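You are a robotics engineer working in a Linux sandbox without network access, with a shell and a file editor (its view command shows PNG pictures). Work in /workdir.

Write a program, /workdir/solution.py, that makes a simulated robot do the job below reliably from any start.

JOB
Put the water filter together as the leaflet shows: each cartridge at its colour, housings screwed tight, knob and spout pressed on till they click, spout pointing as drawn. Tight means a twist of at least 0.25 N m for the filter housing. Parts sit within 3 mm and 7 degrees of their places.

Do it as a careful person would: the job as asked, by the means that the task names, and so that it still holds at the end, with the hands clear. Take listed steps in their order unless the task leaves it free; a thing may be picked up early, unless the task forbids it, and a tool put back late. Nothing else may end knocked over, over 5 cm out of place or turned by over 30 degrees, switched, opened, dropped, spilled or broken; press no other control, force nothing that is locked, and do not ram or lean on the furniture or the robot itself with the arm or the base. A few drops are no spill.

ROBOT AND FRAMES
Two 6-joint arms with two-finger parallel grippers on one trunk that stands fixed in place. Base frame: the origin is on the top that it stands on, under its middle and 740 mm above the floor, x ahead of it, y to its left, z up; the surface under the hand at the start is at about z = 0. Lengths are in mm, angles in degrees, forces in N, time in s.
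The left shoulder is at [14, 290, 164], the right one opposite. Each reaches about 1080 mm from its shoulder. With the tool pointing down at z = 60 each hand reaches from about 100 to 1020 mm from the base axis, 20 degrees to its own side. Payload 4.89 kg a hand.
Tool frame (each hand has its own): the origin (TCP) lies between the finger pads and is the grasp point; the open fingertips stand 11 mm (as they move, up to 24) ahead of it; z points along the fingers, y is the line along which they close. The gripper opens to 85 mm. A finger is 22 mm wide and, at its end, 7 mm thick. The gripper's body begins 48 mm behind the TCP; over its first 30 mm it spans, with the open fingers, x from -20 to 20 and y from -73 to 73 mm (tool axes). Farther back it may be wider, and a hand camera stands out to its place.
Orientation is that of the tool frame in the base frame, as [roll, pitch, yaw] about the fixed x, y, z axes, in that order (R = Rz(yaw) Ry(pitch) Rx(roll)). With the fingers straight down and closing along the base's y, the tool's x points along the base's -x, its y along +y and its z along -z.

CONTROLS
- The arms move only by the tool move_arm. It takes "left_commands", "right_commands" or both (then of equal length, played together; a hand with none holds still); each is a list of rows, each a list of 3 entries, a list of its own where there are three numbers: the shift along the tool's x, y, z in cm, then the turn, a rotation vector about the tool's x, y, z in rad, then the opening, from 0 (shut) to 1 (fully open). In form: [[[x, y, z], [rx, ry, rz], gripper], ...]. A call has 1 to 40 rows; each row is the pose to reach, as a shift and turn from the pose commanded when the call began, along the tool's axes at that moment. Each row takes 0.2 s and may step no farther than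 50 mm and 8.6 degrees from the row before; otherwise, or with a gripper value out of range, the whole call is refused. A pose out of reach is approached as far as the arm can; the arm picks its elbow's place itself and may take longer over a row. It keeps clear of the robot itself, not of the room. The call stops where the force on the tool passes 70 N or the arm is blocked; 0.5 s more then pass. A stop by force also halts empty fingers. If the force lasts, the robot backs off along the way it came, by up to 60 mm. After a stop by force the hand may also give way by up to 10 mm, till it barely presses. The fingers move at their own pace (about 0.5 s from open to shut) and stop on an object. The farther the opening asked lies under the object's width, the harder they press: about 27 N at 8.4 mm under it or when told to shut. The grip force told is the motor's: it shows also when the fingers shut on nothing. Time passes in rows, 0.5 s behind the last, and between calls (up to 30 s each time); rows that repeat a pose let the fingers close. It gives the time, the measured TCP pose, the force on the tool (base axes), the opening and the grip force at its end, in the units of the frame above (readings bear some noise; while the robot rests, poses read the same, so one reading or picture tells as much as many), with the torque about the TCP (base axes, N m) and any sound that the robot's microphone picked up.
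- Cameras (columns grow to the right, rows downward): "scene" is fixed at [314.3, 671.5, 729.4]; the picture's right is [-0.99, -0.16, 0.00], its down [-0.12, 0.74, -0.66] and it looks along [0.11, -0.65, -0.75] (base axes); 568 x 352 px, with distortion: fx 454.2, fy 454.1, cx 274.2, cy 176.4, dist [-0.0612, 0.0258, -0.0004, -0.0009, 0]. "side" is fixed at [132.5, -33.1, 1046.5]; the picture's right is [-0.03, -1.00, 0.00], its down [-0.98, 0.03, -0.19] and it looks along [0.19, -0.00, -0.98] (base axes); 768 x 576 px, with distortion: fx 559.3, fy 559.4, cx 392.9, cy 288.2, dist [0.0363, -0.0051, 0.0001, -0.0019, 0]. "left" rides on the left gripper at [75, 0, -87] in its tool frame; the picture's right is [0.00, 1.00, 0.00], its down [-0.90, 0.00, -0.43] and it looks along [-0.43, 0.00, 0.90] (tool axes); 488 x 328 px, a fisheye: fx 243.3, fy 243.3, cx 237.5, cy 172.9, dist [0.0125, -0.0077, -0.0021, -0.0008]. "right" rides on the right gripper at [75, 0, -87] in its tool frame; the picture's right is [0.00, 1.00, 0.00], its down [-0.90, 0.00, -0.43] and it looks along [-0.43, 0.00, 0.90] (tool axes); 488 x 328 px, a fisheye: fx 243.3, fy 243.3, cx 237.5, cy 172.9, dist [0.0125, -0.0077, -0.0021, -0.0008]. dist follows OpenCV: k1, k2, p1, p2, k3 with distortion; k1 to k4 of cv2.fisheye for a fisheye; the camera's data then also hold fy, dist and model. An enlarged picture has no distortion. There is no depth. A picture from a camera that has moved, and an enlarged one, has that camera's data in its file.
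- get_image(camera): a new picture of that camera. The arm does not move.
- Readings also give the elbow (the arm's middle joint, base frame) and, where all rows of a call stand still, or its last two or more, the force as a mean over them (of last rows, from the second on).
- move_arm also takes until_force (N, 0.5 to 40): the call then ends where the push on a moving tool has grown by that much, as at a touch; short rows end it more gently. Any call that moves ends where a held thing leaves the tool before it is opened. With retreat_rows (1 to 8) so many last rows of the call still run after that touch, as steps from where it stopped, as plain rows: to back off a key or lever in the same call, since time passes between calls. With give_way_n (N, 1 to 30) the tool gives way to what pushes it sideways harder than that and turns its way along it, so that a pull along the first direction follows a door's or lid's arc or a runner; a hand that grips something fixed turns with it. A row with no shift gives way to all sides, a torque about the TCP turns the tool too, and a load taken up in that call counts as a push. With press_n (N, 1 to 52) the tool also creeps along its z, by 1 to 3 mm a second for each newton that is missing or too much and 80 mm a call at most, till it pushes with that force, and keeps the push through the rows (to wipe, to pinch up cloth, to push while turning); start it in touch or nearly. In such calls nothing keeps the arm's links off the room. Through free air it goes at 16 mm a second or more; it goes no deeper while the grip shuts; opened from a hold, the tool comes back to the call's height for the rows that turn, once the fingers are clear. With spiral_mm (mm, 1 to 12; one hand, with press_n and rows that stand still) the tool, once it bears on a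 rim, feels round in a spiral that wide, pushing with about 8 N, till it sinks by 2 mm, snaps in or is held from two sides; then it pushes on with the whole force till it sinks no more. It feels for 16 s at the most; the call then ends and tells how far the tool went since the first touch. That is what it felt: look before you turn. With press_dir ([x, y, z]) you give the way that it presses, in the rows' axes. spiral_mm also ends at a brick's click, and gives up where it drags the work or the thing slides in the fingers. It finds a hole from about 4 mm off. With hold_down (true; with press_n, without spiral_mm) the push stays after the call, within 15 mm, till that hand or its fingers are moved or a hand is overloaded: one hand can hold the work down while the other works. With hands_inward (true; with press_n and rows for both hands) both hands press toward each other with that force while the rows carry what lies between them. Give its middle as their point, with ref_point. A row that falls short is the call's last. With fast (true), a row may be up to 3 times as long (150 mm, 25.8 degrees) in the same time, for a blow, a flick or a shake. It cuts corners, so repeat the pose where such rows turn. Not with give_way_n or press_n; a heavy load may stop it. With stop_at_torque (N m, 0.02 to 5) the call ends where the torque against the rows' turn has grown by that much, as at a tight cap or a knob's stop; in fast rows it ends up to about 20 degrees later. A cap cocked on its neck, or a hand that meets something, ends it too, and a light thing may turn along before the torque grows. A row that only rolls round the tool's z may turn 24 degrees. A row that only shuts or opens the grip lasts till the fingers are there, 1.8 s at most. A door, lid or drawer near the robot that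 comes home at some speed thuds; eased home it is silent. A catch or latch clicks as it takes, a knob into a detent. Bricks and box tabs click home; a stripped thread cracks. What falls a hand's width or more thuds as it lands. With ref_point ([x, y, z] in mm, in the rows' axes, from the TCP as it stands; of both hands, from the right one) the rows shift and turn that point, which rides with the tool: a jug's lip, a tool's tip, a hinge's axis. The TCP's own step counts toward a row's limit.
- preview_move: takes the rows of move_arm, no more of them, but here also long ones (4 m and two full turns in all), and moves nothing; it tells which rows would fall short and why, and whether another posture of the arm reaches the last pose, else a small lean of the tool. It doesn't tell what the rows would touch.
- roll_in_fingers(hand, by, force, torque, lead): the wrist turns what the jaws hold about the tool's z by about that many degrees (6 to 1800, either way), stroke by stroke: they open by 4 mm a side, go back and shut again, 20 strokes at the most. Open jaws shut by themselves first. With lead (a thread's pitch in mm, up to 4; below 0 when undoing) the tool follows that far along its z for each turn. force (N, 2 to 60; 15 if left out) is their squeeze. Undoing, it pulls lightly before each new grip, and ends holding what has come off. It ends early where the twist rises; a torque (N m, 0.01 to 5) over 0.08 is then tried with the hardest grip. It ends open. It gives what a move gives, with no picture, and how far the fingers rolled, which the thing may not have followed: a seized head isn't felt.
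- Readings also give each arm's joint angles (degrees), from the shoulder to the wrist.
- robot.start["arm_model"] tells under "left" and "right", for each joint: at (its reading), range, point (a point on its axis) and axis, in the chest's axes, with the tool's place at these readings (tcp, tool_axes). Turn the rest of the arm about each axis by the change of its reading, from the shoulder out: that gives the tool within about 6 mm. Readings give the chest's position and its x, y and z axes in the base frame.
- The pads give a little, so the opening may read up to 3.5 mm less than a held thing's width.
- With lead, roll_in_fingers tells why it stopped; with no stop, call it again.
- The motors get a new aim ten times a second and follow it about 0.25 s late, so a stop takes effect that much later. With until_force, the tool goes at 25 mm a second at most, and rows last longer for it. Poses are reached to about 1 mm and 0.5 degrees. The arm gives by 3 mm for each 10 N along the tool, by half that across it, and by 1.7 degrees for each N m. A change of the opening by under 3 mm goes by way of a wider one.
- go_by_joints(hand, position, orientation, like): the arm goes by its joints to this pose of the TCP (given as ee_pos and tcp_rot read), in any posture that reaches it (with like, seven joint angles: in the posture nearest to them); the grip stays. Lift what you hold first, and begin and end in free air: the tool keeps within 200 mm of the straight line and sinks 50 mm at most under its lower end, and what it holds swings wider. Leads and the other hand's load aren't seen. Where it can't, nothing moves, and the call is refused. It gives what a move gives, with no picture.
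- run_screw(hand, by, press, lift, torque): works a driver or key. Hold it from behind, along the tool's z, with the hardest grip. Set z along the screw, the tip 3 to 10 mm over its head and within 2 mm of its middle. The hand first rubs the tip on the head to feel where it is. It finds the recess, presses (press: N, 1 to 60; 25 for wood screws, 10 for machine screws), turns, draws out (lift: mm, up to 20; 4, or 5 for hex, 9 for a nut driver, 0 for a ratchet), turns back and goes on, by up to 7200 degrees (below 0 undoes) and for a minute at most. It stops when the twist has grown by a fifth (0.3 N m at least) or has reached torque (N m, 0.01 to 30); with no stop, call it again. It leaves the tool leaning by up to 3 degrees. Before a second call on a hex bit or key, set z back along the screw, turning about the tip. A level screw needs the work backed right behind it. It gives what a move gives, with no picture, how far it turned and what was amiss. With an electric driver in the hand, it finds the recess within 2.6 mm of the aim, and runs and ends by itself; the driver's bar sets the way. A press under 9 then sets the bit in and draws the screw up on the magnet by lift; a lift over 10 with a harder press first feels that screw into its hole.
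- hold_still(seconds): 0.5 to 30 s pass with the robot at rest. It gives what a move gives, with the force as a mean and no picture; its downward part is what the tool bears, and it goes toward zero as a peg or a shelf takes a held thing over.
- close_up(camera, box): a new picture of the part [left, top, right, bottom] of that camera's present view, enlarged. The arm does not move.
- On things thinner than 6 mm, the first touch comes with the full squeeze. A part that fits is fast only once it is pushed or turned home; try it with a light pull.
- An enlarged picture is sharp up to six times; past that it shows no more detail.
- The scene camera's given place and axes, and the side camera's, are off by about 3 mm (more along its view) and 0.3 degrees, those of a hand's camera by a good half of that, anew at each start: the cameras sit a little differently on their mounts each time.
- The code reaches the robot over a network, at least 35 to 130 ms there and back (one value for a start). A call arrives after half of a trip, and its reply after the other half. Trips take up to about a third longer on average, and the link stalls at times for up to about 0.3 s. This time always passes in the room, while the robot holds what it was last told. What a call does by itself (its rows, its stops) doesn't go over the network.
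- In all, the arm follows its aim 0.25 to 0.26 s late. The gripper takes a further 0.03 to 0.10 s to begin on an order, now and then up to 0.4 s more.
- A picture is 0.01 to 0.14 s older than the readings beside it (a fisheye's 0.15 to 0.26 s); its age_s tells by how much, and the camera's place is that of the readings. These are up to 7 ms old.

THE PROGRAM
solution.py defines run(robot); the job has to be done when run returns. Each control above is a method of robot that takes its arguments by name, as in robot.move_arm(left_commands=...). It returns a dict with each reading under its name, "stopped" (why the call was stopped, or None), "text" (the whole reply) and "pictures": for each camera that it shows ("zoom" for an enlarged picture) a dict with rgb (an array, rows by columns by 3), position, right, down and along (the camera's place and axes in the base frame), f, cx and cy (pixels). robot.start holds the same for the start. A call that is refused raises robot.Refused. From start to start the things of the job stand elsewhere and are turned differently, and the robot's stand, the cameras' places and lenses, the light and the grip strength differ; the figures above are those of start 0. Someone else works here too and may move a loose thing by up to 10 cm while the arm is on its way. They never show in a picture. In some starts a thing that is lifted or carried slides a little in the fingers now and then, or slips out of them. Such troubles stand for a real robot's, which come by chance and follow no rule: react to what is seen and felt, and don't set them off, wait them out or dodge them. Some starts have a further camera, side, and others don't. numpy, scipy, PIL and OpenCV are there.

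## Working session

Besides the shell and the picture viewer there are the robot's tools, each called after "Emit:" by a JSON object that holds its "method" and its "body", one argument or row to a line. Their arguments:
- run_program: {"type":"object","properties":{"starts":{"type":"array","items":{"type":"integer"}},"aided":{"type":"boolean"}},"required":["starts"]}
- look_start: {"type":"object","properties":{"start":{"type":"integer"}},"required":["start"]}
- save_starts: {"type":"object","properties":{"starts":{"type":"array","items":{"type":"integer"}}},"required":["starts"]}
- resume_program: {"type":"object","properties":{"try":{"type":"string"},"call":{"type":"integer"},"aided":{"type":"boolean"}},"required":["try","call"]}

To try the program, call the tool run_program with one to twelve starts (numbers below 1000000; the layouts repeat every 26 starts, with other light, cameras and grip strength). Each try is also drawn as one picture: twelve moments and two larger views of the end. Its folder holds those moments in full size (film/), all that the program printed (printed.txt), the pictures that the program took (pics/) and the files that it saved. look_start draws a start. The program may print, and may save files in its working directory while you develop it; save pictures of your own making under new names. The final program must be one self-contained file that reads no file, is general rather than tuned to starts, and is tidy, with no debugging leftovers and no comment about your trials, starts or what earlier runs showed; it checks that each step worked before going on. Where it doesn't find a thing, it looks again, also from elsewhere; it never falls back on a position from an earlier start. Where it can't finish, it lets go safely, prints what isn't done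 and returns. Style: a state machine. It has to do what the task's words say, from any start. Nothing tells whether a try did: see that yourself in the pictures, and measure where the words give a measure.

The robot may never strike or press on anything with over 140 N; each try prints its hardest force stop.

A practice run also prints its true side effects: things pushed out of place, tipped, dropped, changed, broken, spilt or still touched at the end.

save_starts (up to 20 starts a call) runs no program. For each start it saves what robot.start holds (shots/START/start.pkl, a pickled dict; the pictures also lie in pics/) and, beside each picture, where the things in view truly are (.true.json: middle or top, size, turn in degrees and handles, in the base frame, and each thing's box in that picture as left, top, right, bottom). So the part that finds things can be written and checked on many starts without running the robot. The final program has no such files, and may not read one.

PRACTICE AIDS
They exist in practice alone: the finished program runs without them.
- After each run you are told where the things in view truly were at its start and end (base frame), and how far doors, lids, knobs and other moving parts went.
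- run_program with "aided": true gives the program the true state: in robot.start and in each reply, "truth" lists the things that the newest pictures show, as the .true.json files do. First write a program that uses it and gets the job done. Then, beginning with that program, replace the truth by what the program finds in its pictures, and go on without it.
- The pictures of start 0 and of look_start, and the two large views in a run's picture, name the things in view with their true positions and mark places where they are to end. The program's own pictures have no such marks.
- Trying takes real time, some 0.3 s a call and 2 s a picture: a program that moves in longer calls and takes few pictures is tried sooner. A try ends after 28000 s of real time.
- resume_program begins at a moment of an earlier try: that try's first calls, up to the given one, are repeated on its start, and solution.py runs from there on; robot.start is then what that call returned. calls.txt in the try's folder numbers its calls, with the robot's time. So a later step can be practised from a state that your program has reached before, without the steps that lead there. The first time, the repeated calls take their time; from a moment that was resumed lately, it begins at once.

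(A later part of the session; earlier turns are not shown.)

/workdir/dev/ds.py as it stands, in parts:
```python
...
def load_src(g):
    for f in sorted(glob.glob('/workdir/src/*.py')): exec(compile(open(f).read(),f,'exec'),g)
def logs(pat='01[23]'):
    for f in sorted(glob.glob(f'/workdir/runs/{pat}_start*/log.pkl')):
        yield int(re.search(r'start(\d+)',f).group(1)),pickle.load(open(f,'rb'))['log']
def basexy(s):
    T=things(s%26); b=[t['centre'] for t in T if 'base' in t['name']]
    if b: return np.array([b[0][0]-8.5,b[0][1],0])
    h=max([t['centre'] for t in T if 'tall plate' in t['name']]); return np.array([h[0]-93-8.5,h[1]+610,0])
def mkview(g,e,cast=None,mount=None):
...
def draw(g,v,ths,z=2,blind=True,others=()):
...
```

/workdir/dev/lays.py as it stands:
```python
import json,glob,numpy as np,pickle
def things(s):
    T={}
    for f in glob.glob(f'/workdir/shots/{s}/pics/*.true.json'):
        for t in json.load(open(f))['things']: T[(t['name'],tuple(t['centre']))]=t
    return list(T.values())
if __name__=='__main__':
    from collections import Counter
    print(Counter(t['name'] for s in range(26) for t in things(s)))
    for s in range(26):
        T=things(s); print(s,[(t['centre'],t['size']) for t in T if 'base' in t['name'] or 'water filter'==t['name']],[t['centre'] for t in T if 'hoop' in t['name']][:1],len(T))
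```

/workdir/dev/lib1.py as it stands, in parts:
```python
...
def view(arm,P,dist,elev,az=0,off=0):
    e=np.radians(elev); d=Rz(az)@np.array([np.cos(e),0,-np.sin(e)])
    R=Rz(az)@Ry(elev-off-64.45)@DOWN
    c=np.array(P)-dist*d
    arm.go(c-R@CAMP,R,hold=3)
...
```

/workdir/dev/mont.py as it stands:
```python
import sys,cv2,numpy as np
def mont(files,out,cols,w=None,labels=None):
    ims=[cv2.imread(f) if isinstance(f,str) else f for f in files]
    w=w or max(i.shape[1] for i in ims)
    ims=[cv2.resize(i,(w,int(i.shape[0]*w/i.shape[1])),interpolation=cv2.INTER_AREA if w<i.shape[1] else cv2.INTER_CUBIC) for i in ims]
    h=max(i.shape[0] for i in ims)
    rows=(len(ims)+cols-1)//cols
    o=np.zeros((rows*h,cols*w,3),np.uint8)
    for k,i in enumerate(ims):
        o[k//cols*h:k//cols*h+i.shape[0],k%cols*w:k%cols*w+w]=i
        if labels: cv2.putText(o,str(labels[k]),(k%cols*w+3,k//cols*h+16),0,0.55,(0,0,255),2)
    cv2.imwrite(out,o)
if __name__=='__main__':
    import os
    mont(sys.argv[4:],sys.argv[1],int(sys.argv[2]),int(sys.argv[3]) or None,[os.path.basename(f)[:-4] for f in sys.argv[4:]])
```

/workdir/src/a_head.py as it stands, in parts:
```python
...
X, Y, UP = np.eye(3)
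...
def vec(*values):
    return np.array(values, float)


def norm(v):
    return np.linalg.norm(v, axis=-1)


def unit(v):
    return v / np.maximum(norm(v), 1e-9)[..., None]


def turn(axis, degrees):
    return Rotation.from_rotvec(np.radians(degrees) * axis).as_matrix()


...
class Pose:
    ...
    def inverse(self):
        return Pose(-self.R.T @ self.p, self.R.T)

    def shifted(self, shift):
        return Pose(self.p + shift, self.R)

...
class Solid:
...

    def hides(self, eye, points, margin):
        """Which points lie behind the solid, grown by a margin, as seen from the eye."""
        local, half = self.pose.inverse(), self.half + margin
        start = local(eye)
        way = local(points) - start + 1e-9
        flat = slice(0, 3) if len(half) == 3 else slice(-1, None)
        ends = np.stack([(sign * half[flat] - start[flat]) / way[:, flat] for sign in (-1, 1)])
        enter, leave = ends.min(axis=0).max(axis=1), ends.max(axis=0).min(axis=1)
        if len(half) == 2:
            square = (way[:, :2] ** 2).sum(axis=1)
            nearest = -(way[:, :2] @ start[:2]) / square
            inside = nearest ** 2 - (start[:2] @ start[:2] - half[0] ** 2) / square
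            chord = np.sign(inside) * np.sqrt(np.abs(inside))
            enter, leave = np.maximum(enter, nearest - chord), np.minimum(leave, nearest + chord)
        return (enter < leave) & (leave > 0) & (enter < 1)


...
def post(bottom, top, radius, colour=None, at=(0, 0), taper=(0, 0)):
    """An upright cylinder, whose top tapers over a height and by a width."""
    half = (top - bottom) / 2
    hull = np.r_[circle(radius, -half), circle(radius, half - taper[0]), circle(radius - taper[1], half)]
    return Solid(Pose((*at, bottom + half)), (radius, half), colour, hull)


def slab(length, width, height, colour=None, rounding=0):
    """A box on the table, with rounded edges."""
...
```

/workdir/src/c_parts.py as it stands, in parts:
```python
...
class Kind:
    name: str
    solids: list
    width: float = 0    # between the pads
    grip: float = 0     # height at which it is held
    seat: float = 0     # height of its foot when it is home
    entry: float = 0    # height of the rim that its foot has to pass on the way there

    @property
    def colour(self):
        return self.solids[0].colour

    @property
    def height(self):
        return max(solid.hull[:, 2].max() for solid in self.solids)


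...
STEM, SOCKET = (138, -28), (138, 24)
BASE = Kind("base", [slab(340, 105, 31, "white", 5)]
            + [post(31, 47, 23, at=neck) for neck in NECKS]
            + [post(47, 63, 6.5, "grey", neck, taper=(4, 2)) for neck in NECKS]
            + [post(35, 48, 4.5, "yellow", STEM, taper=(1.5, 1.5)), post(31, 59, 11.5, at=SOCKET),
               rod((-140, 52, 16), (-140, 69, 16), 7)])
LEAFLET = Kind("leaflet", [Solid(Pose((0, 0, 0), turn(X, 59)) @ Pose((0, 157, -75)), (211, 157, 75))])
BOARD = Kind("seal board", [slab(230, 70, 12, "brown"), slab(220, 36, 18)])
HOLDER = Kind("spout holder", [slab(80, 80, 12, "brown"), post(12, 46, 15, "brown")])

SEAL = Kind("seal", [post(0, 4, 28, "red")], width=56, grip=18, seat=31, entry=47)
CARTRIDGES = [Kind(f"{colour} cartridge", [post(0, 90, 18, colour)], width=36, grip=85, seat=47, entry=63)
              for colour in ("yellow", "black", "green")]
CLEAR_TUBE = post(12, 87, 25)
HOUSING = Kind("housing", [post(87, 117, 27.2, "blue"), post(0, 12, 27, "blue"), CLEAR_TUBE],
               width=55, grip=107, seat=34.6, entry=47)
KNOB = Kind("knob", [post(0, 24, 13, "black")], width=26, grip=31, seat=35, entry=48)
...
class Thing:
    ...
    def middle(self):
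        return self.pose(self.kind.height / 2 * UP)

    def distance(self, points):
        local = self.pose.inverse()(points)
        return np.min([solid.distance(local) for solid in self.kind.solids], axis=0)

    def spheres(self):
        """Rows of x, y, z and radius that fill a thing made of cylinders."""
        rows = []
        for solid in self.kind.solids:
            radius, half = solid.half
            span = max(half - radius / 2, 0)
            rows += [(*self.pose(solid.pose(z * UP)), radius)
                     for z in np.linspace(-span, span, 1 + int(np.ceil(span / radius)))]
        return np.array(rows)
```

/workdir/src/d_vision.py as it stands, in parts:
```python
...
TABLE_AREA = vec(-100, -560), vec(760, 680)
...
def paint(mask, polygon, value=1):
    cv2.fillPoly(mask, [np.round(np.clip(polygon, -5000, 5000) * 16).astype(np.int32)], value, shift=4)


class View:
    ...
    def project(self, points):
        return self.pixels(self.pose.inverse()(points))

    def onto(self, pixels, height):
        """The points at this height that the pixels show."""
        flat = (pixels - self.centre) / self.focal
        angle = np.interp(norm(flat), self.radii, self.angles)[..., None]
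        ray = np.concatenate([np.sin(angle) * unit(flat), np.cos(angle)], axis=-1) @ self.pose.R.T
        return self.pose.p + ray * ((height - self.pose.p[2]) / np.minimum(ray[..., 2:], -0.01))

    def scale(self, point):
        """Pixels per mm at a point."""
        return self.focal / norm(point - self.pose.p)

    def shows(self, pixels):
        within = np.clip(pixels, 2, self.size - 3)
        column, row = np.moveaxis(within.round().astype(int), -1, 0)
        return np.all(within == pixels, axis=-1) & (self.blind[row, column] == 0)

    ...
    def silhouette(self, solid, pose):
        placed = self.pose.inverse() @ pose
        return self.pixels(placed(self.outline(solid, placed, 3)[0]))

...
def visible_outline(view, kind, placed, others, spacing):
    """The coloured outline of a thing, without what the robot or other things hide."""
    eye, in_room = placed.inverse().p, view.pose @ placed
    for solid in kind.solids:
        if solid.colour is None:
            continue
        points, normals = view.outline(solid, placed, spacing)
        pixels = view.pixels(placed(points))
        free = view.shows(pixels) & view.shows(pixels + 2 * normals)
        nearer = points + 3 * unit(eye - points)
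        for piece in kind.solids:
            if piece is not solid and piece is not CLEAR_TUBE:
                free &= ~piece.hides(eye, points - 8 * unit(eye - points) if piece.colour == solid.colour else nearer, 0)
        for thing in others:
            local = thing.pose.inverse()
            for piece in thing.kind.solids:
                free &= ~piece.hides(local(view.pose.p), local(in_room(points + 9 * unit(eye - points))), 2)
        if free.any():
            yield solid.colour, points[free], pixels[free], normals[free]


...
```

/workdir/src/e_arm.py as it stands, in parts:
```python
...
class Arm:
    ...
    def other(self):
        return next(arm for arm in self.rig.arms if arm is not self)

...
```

```bash
cd /workdir && python3 - <<'EOF'
s=open('src/c_parts.py').read()
s=s.replace('slab(340, 105, 31, "white", 5)','slab(339.5, 105, 31.5, "white", 6)').replace('post(47, 63, 6.5, "grey", neck, taper=(4, 2))','post(47, 63, 6.4, "grey", neck, taper=(3.5, 2))').replace('post(35, 48, 4.5, "yellow"','post(35, 47.5, 4.4, "yellow"')
s=s.replace('''    entry: float = 0    # height of the rim that its foot has to pass on the way there
''','''    entry: float = 0    # height of the rim that its foot has to pass on the way there
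    hole: Solid = None  # through which the table shows
''')
s=s.replace('seat=31, entry=47)','seat=31, entry=47, hole=post(1.9, 2.1, 23.5))').replace('seat=34.6, entry=47)','seat=34.6, entry=47, hole=post(11.9, 12.1, 24))')
s=s.replace('[post(87, 117, 27.2, "blue"), post(0, 12, 27, "blue"), CLEAR_TUBE]','[post(0, 12, 27, "blue"), CLEAR_TUBE, post(87, 117, 27.2, "blue")]')
s=s.replace('''post(31, 59, 11.5, at=SOCKET),''','''post(31, 35, 11.5, at=STEM),
               post(31, 59, 11.5, at=SOCKET),''')
open('src/c_parts.py','w').write(s)
s=open('src/d_vision.py').read()
s+='''def resting_height(point, others):
    """The height of the base, the board or the table under a point."""
    for thing in others:
        if thing.kind in (BASE, BOARD) and thing.kind.solids[0].distance(thing.pose.inverse()(point) * (1, 1, 0)) < 3:
            return 31 if thing.kind is BASE else 18
    return 0


def postures(kind):
    """The ways in which a part can rest, with its middle over the origin."""
    yield Pose()
    if kind is not SEAL:
        lying = Pose((0, 0, kind.width / 2), turn(Y, 90)) @ Pose((0, 0, -kind.height / 2))
        yield from (upright((0, 0, 0), yaw) @ lying for yaw in range(0, 360 if kind is HOUSING else 180, 15))


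def match(view, thing, free, reach):
    """Slide a part to where its colour fills its silhouette and stops there; also tell how well."""
    kind = thing.kind
    shapes = [view.silhouette(solid, thing.pose) for solid in kind.solids]
    density = view.scale(thing.middle)
    band, slide = int(np.clip(4 * density, 2, 6)), int(reach * density)
    low = np.floor(np.concatenate(shapes).min(axis=0)).astype(int) - band - 1
    high = np.ceil(np.concatenate(shapes).max(axis=0)).astype(int) + band + 2
    inside, whole = np.zeros((2, *(high - low)[::-1]), np.uint8)
    for solid, shape in zip(kind.solids, shapes):
        paint(whole, shape - low)
        paint(inside, shape - low, int(solid.colour is not None or 0)) if solid.colour else None
        if kind.hole and solid is kind.solids[0]:
            paint(inside, view.silhouette(kind.hole, thing.pose) - low, 0)
    whole = inside if kind is SEAL else whole
    around = cv2.dilate(whole, cv2.getStructuringElement(cv2.MORPH_ELLIPSE, (2 * band + 1,) * 2)) - whole
    crop = np.float32([[1, 0, slide - low[0]], [0, 1, slide - low[1]]]), tuple(high - low + 2 * slide)
    shade, free = (cv2.warpAffine(image, *crop) for image in (view.shade(kind.colour) * free, free))
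    means = []
    for region in (inside, around):
        total, count = (cv2.matchTemplate(image, np.float32(region), cv2.TM_CCORR) for image in (shade, free))
        means.append(total / np.maximum(count, 0.7 * region.sum() + 1))
    score = means[0] - means[1]
    shift = vec(*np.unravel_index(score.argmax(), score.shape))[::-1] - slide
    centre = thing.pose(kind.solids[-1].pose.p)
    moved = view.onto(view.project(centre) + shift, centre[2]) - centre
    return float(score.max()), Thing(kind, thing.pose.shifted(moved))


def find_parts(view, kinds, others, near=None, within=0):
    """The loose parts of these kinds that a picture shows, the clearest first."""
    covered = view.blind.copy()
    for thing in others:
        solids = thing.kind.solids[1:] if thing.kind is BASE else thing.kind.solids
        for solid in solids if thing.kind not in (LEAFLET, BOARD, HOLDER, SEAL) else ():
            paint(covered, view.silhouette(solid, thing.pose))
    free = np.float32(covered == 0)

    def is_possible(point):
        on_table = np.all((point[:2] > TABLE_AREA[0]) & (point[:2] < TABLE_AREA[1]))
        hidden = any(thing.kind.solids[0].hides(*thing.pose.inverse()([view.pose.p, point]), 0)[0]
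                     for thing in others if thing.kind is LEAFLET)
        return on_table and not hidden and (near is None or norm((point - near)[:2]) < within)

    found = []
    for kind in kinds:
        size = kind.width * view.focal / max(view.pose.p[2], 100)
        blurred = cv2.GaussianBlur(view.shade(kind.colour) * free, (0, 0), size / 4)
        peaks = np.argwhere((blurred == cv2.dilate(blurred, np.ones((int(size / 2) | 1,) * 2))) & (blurred > 0.08))
        peaks = peaks[np.argsort(-blurred[tuple(peaks.T)]), ::-1]
        centre = kind.solids[-1].pose.p
        peaks = [peak for peak in peaks if is_possible(view.onto(peak, centre[2]))][:14]
        for peak in peaks:
            floor = resting_height(view.onto(peak, 25), others)
            guesses = []
            for posture in postures(kind):
                centre = posture(kind.solids[-1].pose.p) + floor * UP
                pose = posture.shifted(view.onto(peak, centre[2]) - centre + floor * UP)
                guesses.append(match(view, Thing(kind, pose), free, 0.7 * kind.width))
                if guesses[0][0] < 0.12:
                    break
            for _, guess in (guesses[0], max(guesses, key=lambda guess: guess[0])):
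                found.append(match(view, guess, free, 8))
    kept = []
    for score, thing in sorted(found, key=lambda item: -item[0] + 0.04 * (item[1].pose.tilt > 45)):
        rivals = [other for _, other in kept if other.kind.colour == thing.kind.colour]
        if score > 0.2 and is_possible(thing.middle) and not any(overlap(view, thing, rival) for rival in rivals):
            kept.append((score, thing))
    return kept


def overlap(view, a, b):
    """Whether two things cover mostly the same part of a picture."""
    masks = np.zeros((2, *view.blind.shape), np.uint8)
    for mask, thing in zip(masks, (a, b)):
        for solid in thing.kind.solids:
            paint(mask, view.silhouette(solid, thing.pose))
    return (masks[0] & masks[1]).sum() > 0.35 * masks.sum(axis=(1, 2)).min()


'''
s=s.replace("        paint(inside, shape - low, int(solid.colour is not None or 0)) if solid.colour else None\n","        if solid.colour:\n            paint(inside, shape - low)\n")
s=s.replace("thing.kind.solids[0].hides(*thing.pose.inverse()([view.pose.p, point]), 0)[0]","thing.hides(view.pose.p, point[None], 0)[0]")
s=s.replace('''            local = thing.pose.inverse()
            for piece in thing.kind.solids:
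                free &= ~piece.hides(local(view.pose.p), local(in_room(points + 9 * unit(eye - points))), 2)
''','''            free &= ~thing.hides(view.pose.p, in_room(points + 9 * unit(eye - points)), 2)
''')
open('src/d_vision.py','w').write(s)
s=open('src/c_parts.py').read()
s=s.replace('''    def spheres(self):''','''    def hides(self, eye, points, margin):
        local = self.pose.inverse()
        return np.any([solid.hides(local(eye), local(points), margin) for solid in self.kind.solids], axis=0)

    def spheres(self):''')
open('src/c_parts.py','w').write(s)
EOF
cat >> dev/ds.py <<'EOF'
def truth_things(g,s):
    K={'sediment cartridge':g['CARTRIDGES'][0],'carbon cartridge':g['CARTRIDGES'][1],'mineral cartridge':g['CARTRIDGES'][2],'filter housing':g['HOUSING'],'filter tap knob':g['KNOB'],'filter seal':g['SEAL']}
    Thing,upright,Pose=g['Thing'],g['upright'],g['Pose']; out=[Thing(g['BASE'],upright(basexy(s)+[.5,0,0],-90))]; T=things(s%26)
    for t in T:
        c=np.array(t['centre'])
        if t['name'] in K: out.append(Thing(K[t['name']],upright([c[0],c[1],t['foot_top_z'][0]])))
        if t['name']=='water filter leaflet': out.append(Thing(g['LEAFLET'],upright(c*[1,1,0],t['yaw'])@Pose((0,-96,0))))
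        if t['name']=='filter spout':
            P=upright([c[0],c[1],20],t['yaw'])@Pose((-28.3,0,0)); out+=[Thing(g['SPOUT'],P),Thing(g['HOLDER'],upright(P.p*[1,1,0],t['yaw']-25))]
    S=[t for t in T if t['name']=='filter seal']
    out.append(Thing(g['BOARD'],upright(np.mean([t['centre'] for t in S],0)*[1,1,0],S[0]['yaw'])))
    return out
EOF
cat > dev/t.py <<'EOF'
from ds import *
import time
load_src(globals()); G=globals()
ims=[]; KS=[SEAL,*CARTRIDGES,HOUSING,KNOB]
for s,L in logs():
    T=truth_things(G,s); fixed=[t for t in T if t.kind not in KS]; casts={}
    for e in L:
        if e['tag'] not in('survey','cal1'): continue
        v=mkview(G,e,casts.get(e['side'])); casts[e['side']]=v.cast; t0=time.time()
        F=find_parts(v,KS,fixed); out=[]; hit=set()
        for sc,t in F:
            d=[(norm(t.middle-u.middle),id(u)) for u in T if u.kind is t.kind]; d,i=min(d)
            nm=t.kind.name[:2]+('L' if t.pose.tilt>45 else '')
            if d<20: hit.add(i)
            out.append('%s %.2f'%(nm,sc)+('' if d<8 else ' (%.0f)'%d if d<20 else ' FALSE%s'%t.middle[:2].round()))
        miss=[u.kind.name[:2] for u in T if u.kind in KS and id(u) not in hit and v.shows(v.project(u.middle))]
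        print(s,e['side'][0],e['tag'],'%.1fs'%(time.time()-t0),', '.join(out),'MISS',miss)
        if s in(1,30) and e['tag']=='survey': ims.append(draw(G,v,[t for _,t in F]+[t for t in fixed if t.kind is LEAFLET]))
mont(ims[1:3],'/tmp/m.png',2)
EOF
python3 dev/t.py
```

```text
1 l survey 2.2s gr 0.89, bl 0.80, ye 0.79, ho 0.76, ho 0.75, ho 0.75, kn 0.54, kn 0.46 FALSE[561. 525.], kn 0.46 FALSE[ 333. -342.], kn 0.46 FALSE[616. 581.], kn 0.43 FALSE[470. 186.], kn 0.42 FALSE[120. 480.], kn 0.39 FALSE[655. 622.], kn 0.39 FALSE[ 192. -220.], knL 0.42 FALSE[69. 30.], knL 0.39 FALSE[529.  37.], kn 0.34 FALSE[ 277. -171.], se 0.32, yeL 0.30 FALSE[653. 653.], kn 0.24 FALSE[394. 346.], knL 0.26 FALSE[470. 146.] MISS ['se', 'se']
15 l survey 2.4s gr 0.88, ye 0.80, bl 0.79, ho 0.78, kn 0.75, ho 0.73, ho 0.69, knL 0.69 FALSE[139.   9.], knL 0.62 FALSE[148.  81.], kn 0.57 FALSE[ 327. -281.], knL 0.60 FALSE[157. 154.], kn 0.51 FALSE[ 352. -129.], bl 0.42 FALSE[ 264. -426.], kn 0.42 FALSE[ 300. -473.], kn 0.42 FALSE[ 214. -217.], se 0.41, blL 0.43 FALSE[54. 47.], bl 0.37 FALSE[144. 453.], se 0.35, se 0.35, kn 0.35 FALSE[177.  42.], kn 0.34 FALSE[ 365. -421.], kn 0.28 FALSE[ 335. -464.] MISS []
15 l cal1 2.1s kn 0.63 FALSE[142. 467.], grL 0.59 FALSE[216. 438.], se 0.51, se 0.50, se 0.49, kn 0.46 FALSE[253. 436.], knL 0.46 FALSE[148.   4.], blL 0.43 FALSE[433. 133.], blL 0.41 FALSE[63. 30.], kn 0.36 FALSE[331. 156.], knL 0.39 FALSE[155.  70.], knL 0.39 FALSE[308. 469.], kn 0.32 FALSE[371. 184.], kn 0.28 FALSE[147.  38.], knL 0.31 FALSE[451.   0.], kn 0.23 FALSE[180. -24.], knL 0.25 FALSE[184.  26.], blL 0.23 FALSE[377. 334.] MISS ['bl']
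15 r survey 2.6s ho 0.90, gr 0.86, ye 0.81, bl 0.76, ho 0.76, ho 0.74, kn 0.71, kn 0.45 FALSE[ 300. -521.], knL 0.48 FALSE[ 399. -533.], bl 0.42 FALSE[78. 17.], knL 0.41 FALSE[ 413. -460.], knL 0.41 FALSE[ 246. -533.], knL 0.40 FALSE[ 411. -420.], blL 0.39 FALSE[ 266. -422.], kn 0.33 FALSE[139. 453.], bl 0.33 FALSE[ 250. -198.], se 0.32, bl 0.32 FALSE[ 167. -394.], kn 0.31 FALSE[ 253. -477.], bl 0.29 FALSE[  1. 353.], bl 0.26 FALSE[ 311. -423.], bl 0.25 FALSE[ 392. -116.], knL 0.25 FALSE[ 362. -422.] MISS ['se', 'se']
15 r cal1 2.4s bl 0.66, kn 0.63 FALSE[138. 469.], grL 0.64 FALSE[222. 435.], se 0.53, se 0.49, se 0.48, knL 0.51 FALSE[147.   8.], blL 0.49 FALSE[57. 34.], blL 0.44 FALSE[434. 141.], kn 0.35 FALSE[336.   3.], knL 0.38 FALSE[154.  75.], kn 0.34 FALSE[332. 159.], blL 0.37 FALSE[378. 155.], kn 0.30 FALSE[169. -25.], kn 0.30 FALSE[144.  43.], knL 0.34 FALSE[306. 472.], knL 0.30 FALSE[449.   0.], knL 0.21 FALSE[186.  78.] MISS []
1 l survey 2.3s gr 0.89, bl 0.81, ho 0.77, ye 0.76, ho 0.76, ho 0.74, kn 0.53, kn 0.46 FALSE[561. 526.], kn 0.46 FALSE[616. 582.], kn 0.44 FALSE[ 333. -344.], kn 0.43 FALSE[470. 185.], kn 0.43 FALSE[ 191. -221.], kn 0.42 FALSE[120. 482.], kn 0.41 FALSE[655. 624.], knL 0.43 FALSE[49. 44.], kn 0.37 FALSE[62. 30.], knL 0.40 FALSE[529.  36.], kn 0.34 FALSE[ 276. -169.], se 0.31, yeL 0.30 FALSE[652. 673.], knL 0.26 FALSE[472. 147.], blL 0.22 FALSE[473. -60.] MISS ['se', 'se']
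12 l survey 2.3s gr 0.86, bl 0.83, ye 0.80, hoL 0.79 FALSE[ 144. -285.], hoL 0.78 FALSE[ 303. -452.], ho 0.71, kn 0.55, kn 0.51 FALSE[526.  40.], kn 0.50 FALSE[655. 626.], kn 0.49 FALSE[554. 521.], kn 0.43 FALSE[125. 476.], knL 0.46 FALSE[51. 40.], kn 0.38 FALSE[ 306. -200.], knL 0.42 FALSE[ 178. -184.], kn 0.37 FALSE[ 319. -327.], se 0.33, kn 0.32 FALSE[284. 341.], yeL 0.33 FALSE[654. 665.], bl 0.26 FALSE[705. 240.], blL 0.27 FALSE[474.  11.], bl 0.22 FALSE[463. -57.] MISS ['se', 'se', 'ho', 'ho']
17 l survey 2.6s bl 0.83, gr 0.80, ye 0.80, ho 0.79, ho 0.78, ho 0.75, kn 0.57, knL 0.57 FALSE[527. 439.], kn 0.47 FALSE[569. 434.], knL 0.51 FALSE[215.  -9.], kn 0.45 FALSE[ 315. -314.], kn 0.42 FALSE[ 172. -211.], kn 0.41 FALSE[ 462. -506.], kn 0.41 FALSE[ 393. -185.], bl 0.41 FALSE[146. 451.], knL 0.44 FALSE[147. 119.], blL 0.42 FALSE[56. 42.], blL 0.41 FALSE[709. 473.], knL 0.40 FALSE[195. 266.], se 0.28, se 0.26, se 0.23, hoL 0.25 FALSE[ 344. -250.] MISS []
17 l cal1 2.4s gr 0.88, ye 0.81, hoL 0.80 FALSE[ 503. -264.], kn 0.71, se 0.53, se 0.51, se 0.49, blL 0.51 FALSE[448. 367.], knL 0.47 FALSE[ 314. -307.], kn 0.42 FALSE[ 198. -214.], knL 0.44 FALSE[ 175. -215.], kn 0.38 FALSE[ 410. -178.], kn 0.38 FALSE[486. 233.], kn 0.32 FALSE[370. 345.], bl 0.25 FALSE[302. 358.], knL 0.27 FALSE[296. 134.], hoL 0.26 FALSE[ 263. -295.], knL 0.26 FALSE[292.  89.], kn 0.22 FALSE[ 220. -175.], hoL 0.25 FALSE[ 415. -140.], knL 0.22 FALSE[488.  20.] MISS ['ho', 'ho']
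17 r survey 2.2s ho 0.83, gr 0.82 (9), bl 0.79, ho 0.76, ye 0.76, kn 0.67, ho 0.58, bl 0.43 FALSE[76. 19.], kn 0.41 FALSE[127. 474.], kn 0.35 FALSE[ 295. -472.], se 0.35, kn 0.34 FALSE[ 376. -494.], kn 0.32 FALSE[ 425. -514.], kn 0.30 FALSE[ 380. -529.], kn 0.30 FALSE[ 311. -552.], se 0.28, kn 0.28 FALSE[ 279. -519.], blL 0.31 FALSE[ 148. -369.], kn 0.27 FALSE[ 463. -494.], bl 0.26 FALSE[ 222. -192.], kn 0.24 FALSE[ 351. -517.], blL 0.21 FALSE[ 317. -290.] MISS ['se']
17 r cal1 2.2s gr 0.90, ye 0.75, hoL 0.78 FALSE[ 523. -291.], kn 0.73, se 0.52, blL 0.52 FALSE[450. 373.], se 0.46, se 0.44, kn 0.43 FALSE[ 194. -215.], kn 0.42 FALSE[ 302. -334.], blL 0.43 FALSE[ 415. -162.], knL 0.38 FALSE[136. 471.], kn 0.28 FALSE[488. 241.], knL 0.30 FALSE[297. 138.], hoL 0.28 FALSE[ 313. -336.], kn 0.24 FALSE[206. -12.], blL 0.26 FALSE[472. 113.], hoL 0.26 FALSE[ 417. -141.], knL 0.22 FALSE[287. 218.] MISS ['ho', 'ho']
21 l survey 2.4s gr 0.87, ye 0.81, bl 0.79, hoL 0.82 FALSE[  74. -269.], ho 0.75, hoL 0.69 FALSE[ 325. -374.], blL 0.54 FALSE[ 412. -500.], bl 0.49 FALSE[86. 57.], kn 0.49 FALSE[370. 238.], blL 0.50 FALSE[ 240. -482.], bl 0.45 FALSE[149. 446.], kn 0.38 FALSE[254. 461.], kn 0.37 FALSE[367. 199.], se 0.37, kn 0.36 FALSE[ 305. -163.], blL 0.39 FALSE[672. 410.], kn 0.35 FALSE[ 122. -169.], bl 0.33 FALSE[ 166. -354.], kn 0.31 FALSE[ 283. -466.], blL 0.32 FALSE[ 315. -485.] MISS ['se', 'se', 'ho', 'ho', 'kn']
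21 l cal1 3.1s hoL 0.87 FALSE[ 342. -404.], grL 0.84 FALSE[389. 332.], ho 0.79, hoL 0.75 FALSE[  77. -255.], blL 0.54 FALSE[69. 35.], ye 0.49 FALSE[242. 466.], knL 0.48 FALSE[ 315. -265.], se 0.40, kn 0.39 FALSE[ 325. -156.], kn 0.39 FALSE[ 122. -165.], kn 0.38 FALSE[139. 472.], kn 0.36 FALSE[423. -69.], se 0.35, se 0.30, kn 0.27 FALSE[396. 212.], kn 0.23 FALSE[262. 428.], kn 0.22 FALSE[ 146. -131.], knL 0.23 FALSE[415.  83.], knL 0.22 FALSE[426.  34.], knL 0.21 FALSE[412. 131.] MISS ['ye', 'gr', 'ho', 'ho', 'kn']
21 r survey 2.4s gr 0.86, ho 0.85, ye 0.82, ho 0.80, bl 0.80, hoL 0.81 FALSE[  46. -184.], kn 0.59, kn 0.55 FALSE[ 703. -390.], knL 0.57 FALSE[ 534. -341.], kn 0.49 FALSE[131. 468.], bl 0.41 FALSE[79. 14.], knL 0.44 FALSE[ 328. -480.], kn 0.39 FALSE[ 256. -524.], kn 0.39 FALSE[ 370. -531.], blL 0.41 FALSE[ 157. -384.], se 0.35, knL 0.36 FALSE[ 245. -465.], kn 0.31 FALSE[366. 192.], se 0.31, kn 0.27 FALSE[ 296. -524.], bl 0.26 FALSE[ 151. -163.], bl 0.23 FALSE[ 336. -247.] MISS ['se', 'ho']
21 r cal1 3.2s hoL 0.85 FALSE[ 344. -404.], ho 0.79, grL 0.81 FALSE[387. 330.], hoL 0.74 FALSE[  79. -252.], blL 0.58 FALSE[70. 37.], knL 0.53 FALSE[ 314. -263.], ye 0.43 FALSE[250. 486.], se 0.42, kn 0.42 FALSE[ 325. -154.], kn 0.38 FALSE[ 122. -161.], se 0.38, kn 0.38 FALSE[138. 466.], se 0.34, knL 0.35 FALSE[304. -20.], blL 0.32 FALSE[409. -53.], blL 0.31 FALSE[393. 148.], blL 0.28 FALSE[415.  51.], knL 0.26 FALSE[248. 138.], knL 0.21 FALSE[248.  97.] MISS ['ye', 'gr', 'ho', 'ho', 'kn']
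25 l survey 2.4s gr 0.84, ye 0.78, hoL 0.76 FALSE[ 141. -241.], bl 0.70, kn 0.60, bl 0.48 FALSE[ 158. -387.], ho 0.48, bl 0.46 FALSE[149. 447.], blL 0.50 FALSE[58. 38.], bl 0.44 FALSE[693. 480.], kn 0.42 FALSE[ 250. -481.], bl 0.39 FALSE[238.  45.], blL 0.42 FALSE[ 411. -396.], kn 0.36 FALSE[ 187. -147.], se 0.35, kn 0.34 FALSE[ 243. -373.], knL 0.37 FALSE[ 166. -138.], se 0.31, knL 0.35 FALSE[206. -15.], kn 0.27 FALSE[ 366. -365.], kn 0.27 FALSE[ 364. -471.], blL 0.31 FALSE[ 308. -362.] MISS ['se', 'ho']
25 l cal1 2.7s gr 0.89, ye 0.77, ho 0.76, knL 0.79, bl 0.67, knL 0.55 FALSE[ 393. -343.], kn 0.49 FALSE[ 187. -138.], kn 0.44 FALSE[137. 466.], kn 0.41 FALSE[212. 474.], blL 0.45 FALSE[213.  16.], kn 0.39 FALSE[278. 443.], blL 0.42 FALSE[63. 41.], knL 0.40 FALSE[ 302. -135.], se 0.29, kn 0.29 FALSE[427.  30.], kn 0.28 FALSE[341. 439.], blL 0.32 FALSE[ 638. -551.], knL 0.23 FALSE[236. 321.] MISS ['se', 'se', 'ho']
25 r survey 2.2s gr 0.85, ye 0.79, ho 0.78, bl 0.77, kn 0.73, kn 0.54 FALSE[  7. 102.], ho 0.53, kn 0.49 FALSE[132. 467.], bl 0.45 FALSE[81. 11.], yeL 0.47 FALSE[ 158. -535.], kn 0.41 FALSE[249. 430.], blL 0.44 FALSE[ 259. -550.], blL 0.44 FALSE[221.   2.], blL 0.40 FALSE[ 374. -551.], bl 0.32 FALSE[ 212. -128.], blL 0.35 FALSE[ 239. -390.], blL 0.33 FALSE[ 404. -402.], bl 0.27 FALSE[ 308. -366.], se 0.25, se 0.24 MISS ['se']
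25 r cal1 2.3s gr 0.92, ye 0.86, ho 0.80, knL 0.77, bl 0.48, kn 0.46 FALSE[ 185. -144.], kn 0.45 FALSE[136. 469.], knL 0.49 FALSE[ 302. -135.], blL 0.44 FALSE[214.  20.], blL 0.44 FALSE[62. 40.], knL 0.39 FALSE[ 285. -190.], kn 0.34 FALSE[444. 335.], se 0.32, blL 0.36 FALSE[417.  69.], se 0.28, kn 0.27 FALSE[ 235. -189.], blL 0.30 FALSE[ 646. -559.], kn 0.24 FALSE[439. 129.], knL 0.23 FALSE[245. 195.] MISS ['se', 'ho']
30 l survey 2.1s gr 0.83, ye 0.81, bl 0.79, ho 0.75, ho 0.70, ho 0.69, kn 0.66, knL 0.46 FALSE[ 474. -543.], kn 0.39 FALSE[ 388. -411.], kn 0.38 FALSE[127. 474.], knL 0.42 FALSE[ 200. -100.], kn 0.38 FALSE[393. -75.], knL 0.41 FALSE[ 299. -146.], knL 0.41 FALSE[ 346. -403.], kn 0.36 FALSE[72. 25.], se 0.33, kn 0.33 FALSE[ 152. -410.], kn 0.30 FALSE[ 475. -442.], knL 0.33 FALSE[ 424. -406.], knL 0.33 FALSE[ 460. -367.] MISS ['se', 'se']
30 l cal1 2.3s gr 0.89, ye 0.85, ho 0.77, kn 0.64, kn 0.49 FALSE[ 307. -135.], knL 0.53 FALSE[211. -92.], kn 0.47 FALSE[133. 463.], kn 0.46 FALSE[460. 377.], kn 0.43 FALSE[535.  26.], se 0.39, kn 0.37 FALSE[393. -71.], se 0.35, se 0.33, knL 0.35 FALSE[403. 373.], hoL 0.29 FALSE[ 205. -114.], kn 0.24 FALSE[431. 436.], knL 0.20 FALSE[354. 233.] MISS ['ho', 'ho']
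30 r survey 2.4s ho 0.84, gr 0.84, bl 0.79, kn 0.78, ho 0.67, ho 0.66, ye 0.62 (12), knL 0.57 FALSE[532.  63.], blL 0.48 FALSE[ 348. -394.], kn 0.42 FALSE[563.  59.], bl 0.39 FALSE[79. 13.], kn 0.39 FALSE[ 476. -555.], kn 0.38 FALSE[ 328. -559.], bl 0.38 FALSE[ 387. -373.], kn 0.36 FALSE[ 146. -365.], se 0.33, knL 0.34 FALSE[ 374. -548.], yeL 0.34 FALSE[ 260. -533.], bl 0.30 FALSE[ 171. -374.], kn 0.29 FALSE[ 356. -554.], kn 0.28 FALSE[ 421. -367.], kn 0.26 FALSE[ 428. -402.], bl 0.26 FALSE[ 334. -113.], se 0.25, blL 0.27 FALSE[ 527. -393.], bl 0.21 FALSE[237. -79.] MISS ['se']
30 r cal1 2.7s gr 0.92, ye 0.88, ho 0.77, kn 0.74, kn 0.51 FALSE[ 305. -132.], kn 0.51 FALSE[209. -90.], knL 0.46 FALSE[ 500. -351.], kn 0.42 FALSE[476. 395.], kn 0.40 FALSE[130. 469.], se 0.39, kn 0.38 FALSE[392. -68.], se 0.37, hoL 0.40 FALSE[ 203. -115.], blL 0.35 FALSE[539. 336.], hoL 0.27 FALSE[ 372. -198.], blL 0.26 FALSE[489. 119.], knL 0.22 FALSE[348. 237.] MISS ['se', 'ho', 'ho']
44 l survey 2.8s gr 0.87, ye 0.85, bl 0.84, ho 0.78, ho 0.74, hoL 0.64 FALSE[ 358. -390.], knL 0.58 FALSE[242.  20.], blL 0.56 FALSE[ 458. -499.], blL 0.54 FALSE[55. 45.], bl 0.44 FALSE[148. 450.], blL 0.47 FALSE[ 284. -482.], kn 0.41 FALSE[ 302. -182.], kn 0.41 FALSE[ 142. -172.], se 0.40, kn 0.40 FALSE[ 414. -464.], kn 0.38 FALSE[ 373. -468.], se 0.34, se 0.34, bl 0.34 FALSE[700. 245.], kn 0.31 FALSE[ 326. -468.], knL 0.35 FALSE[ 432. -189.], kn 0.30 FALSE[ 420. -523.], bl 0.25 FALSE[520.  64.] MISS ['ho', 'kn']
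9 l survey 2.2s gr 0.84, bl 0.81, ye 0.78, ho 0.77, ho 0.75, ho 0.72, knL 0.55 FALSE[ 321. -352.], kn 0.48 FALSE[553. 522.], kn 0.47, knL 0.51 FALSE[177.  45.], kn 0.43 FALSE[ 461. -516.], kn 0.41 FALSE[ 415. -510.], knL 0.41 FALSE[ 355. -161.], kn 0.37 FALSE[736. 355.], kn 0.36 FALSE[ 373. -508.], kn 0.36 FALSE[ 260. -207.], bl 0.33 FALSE[147. 450.], knL 0.36 FALSE[ 480. -150.], se 0.26, blL 0.21 FALSE[423.  92.] MISS ['se', 'se']
9 l cal1 2.1s gr 0.89, ho 0.80, bl 0.62, hoL 0.65 FALSE[ 265. -313.], kn 0.42 FALSE[ 266. -206.], se 0.35, kn 0.29 FALSE[ 361. -147.], kn 0.24 FALSE[174.  38.], kn 0.23 FALSE[440. -50.], yeL 0.26 FALSE[451. 342.], bl 0.21 FALSE[339. 357.], hoL 0.20 FALSE[ 232. -214.] MISS ['se', 'se', 'ho']
9 r survey 2.3s ho 0.88, gr 0.83, bl 0.77 (8), ye 0.75, ho 0.72, kn 0.59, knL 0.54 FALSE[ 530. -338.], kn 0.48 FALSE[ 705. -390.], kn 0.40 FALSE[ 569. -335.], ho 0.38, kn 0.33 FALSE[ 378. -491.], se 0.33, kn 0.32 FALSE[ 422. -511.], knL 0.35 FALSE[ 294. -469.], knL 0.33 FALSE[ 463. -509.], kn 0.28 FALSE[54. 27.], kn 0.28 FALSE[ 377. -533.], kn 0.28 FALSE[ 312. -553.], kn 0.24 FALSE[ 333. -470.], blL 0.26 FALSE[ 151. -374.], bl 0.21 FALSE[ 291. -184.] MISS ['se', 'se']
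9 r cal1 2.6s gr 0.90, ho 0.78, bl 0.69, hoL 0.72 FALSE[ 259. -298.], kn 0.51 FALSE[ 265. -199.], knL 0.49 FALSE[ 447. -451.], kn 0.41 FALSE[141. 451.], kn 0.37 FALSE[ 362. -146.], se 0.35, kn 0.34 FALSE[507. -93.], kn 0.32 FALSE[511. 244.], kn 0.29 FALSE[354. -25.], yeL 0.31 FALSE[469. 349.], knL 0.28 FALSE[174.  41.], blL 0.27 FALSE[440.  41.], blL 0.24 FALSE[440. 102.], knL 0.21 FALSE[298. 134.], knL 0.20 FALSE[495.  48.] MISS ['se', 'se', 'ho']
```

```bash
cd /workdir && ls && wc -l src/*.py dev/*.py
```

```text
__pycache__
dev
pics
runs
shots
solution.py
src
start0
  172 src/a_head.py
  116 src/b_kin.py
   81 src/c_parts.py
  351 src/d_vision.py
  189 src/e_arm.py
   68 dev/ba.py
   21 dev/cal1.py
   45 dev/ds.py
   35 dev/exp_survey.py
   18 dev/geo.py
   14 dev/kin0.py
   11 dev/lay.py
   11 dev/lay2.py
   11 dev/lays.py
   19 dev/leaf.py
   50 dev/lib0.py
   60 dev/lib1.py
   15 dev/mont.py
   19 dev/t.py
 1306 total
```

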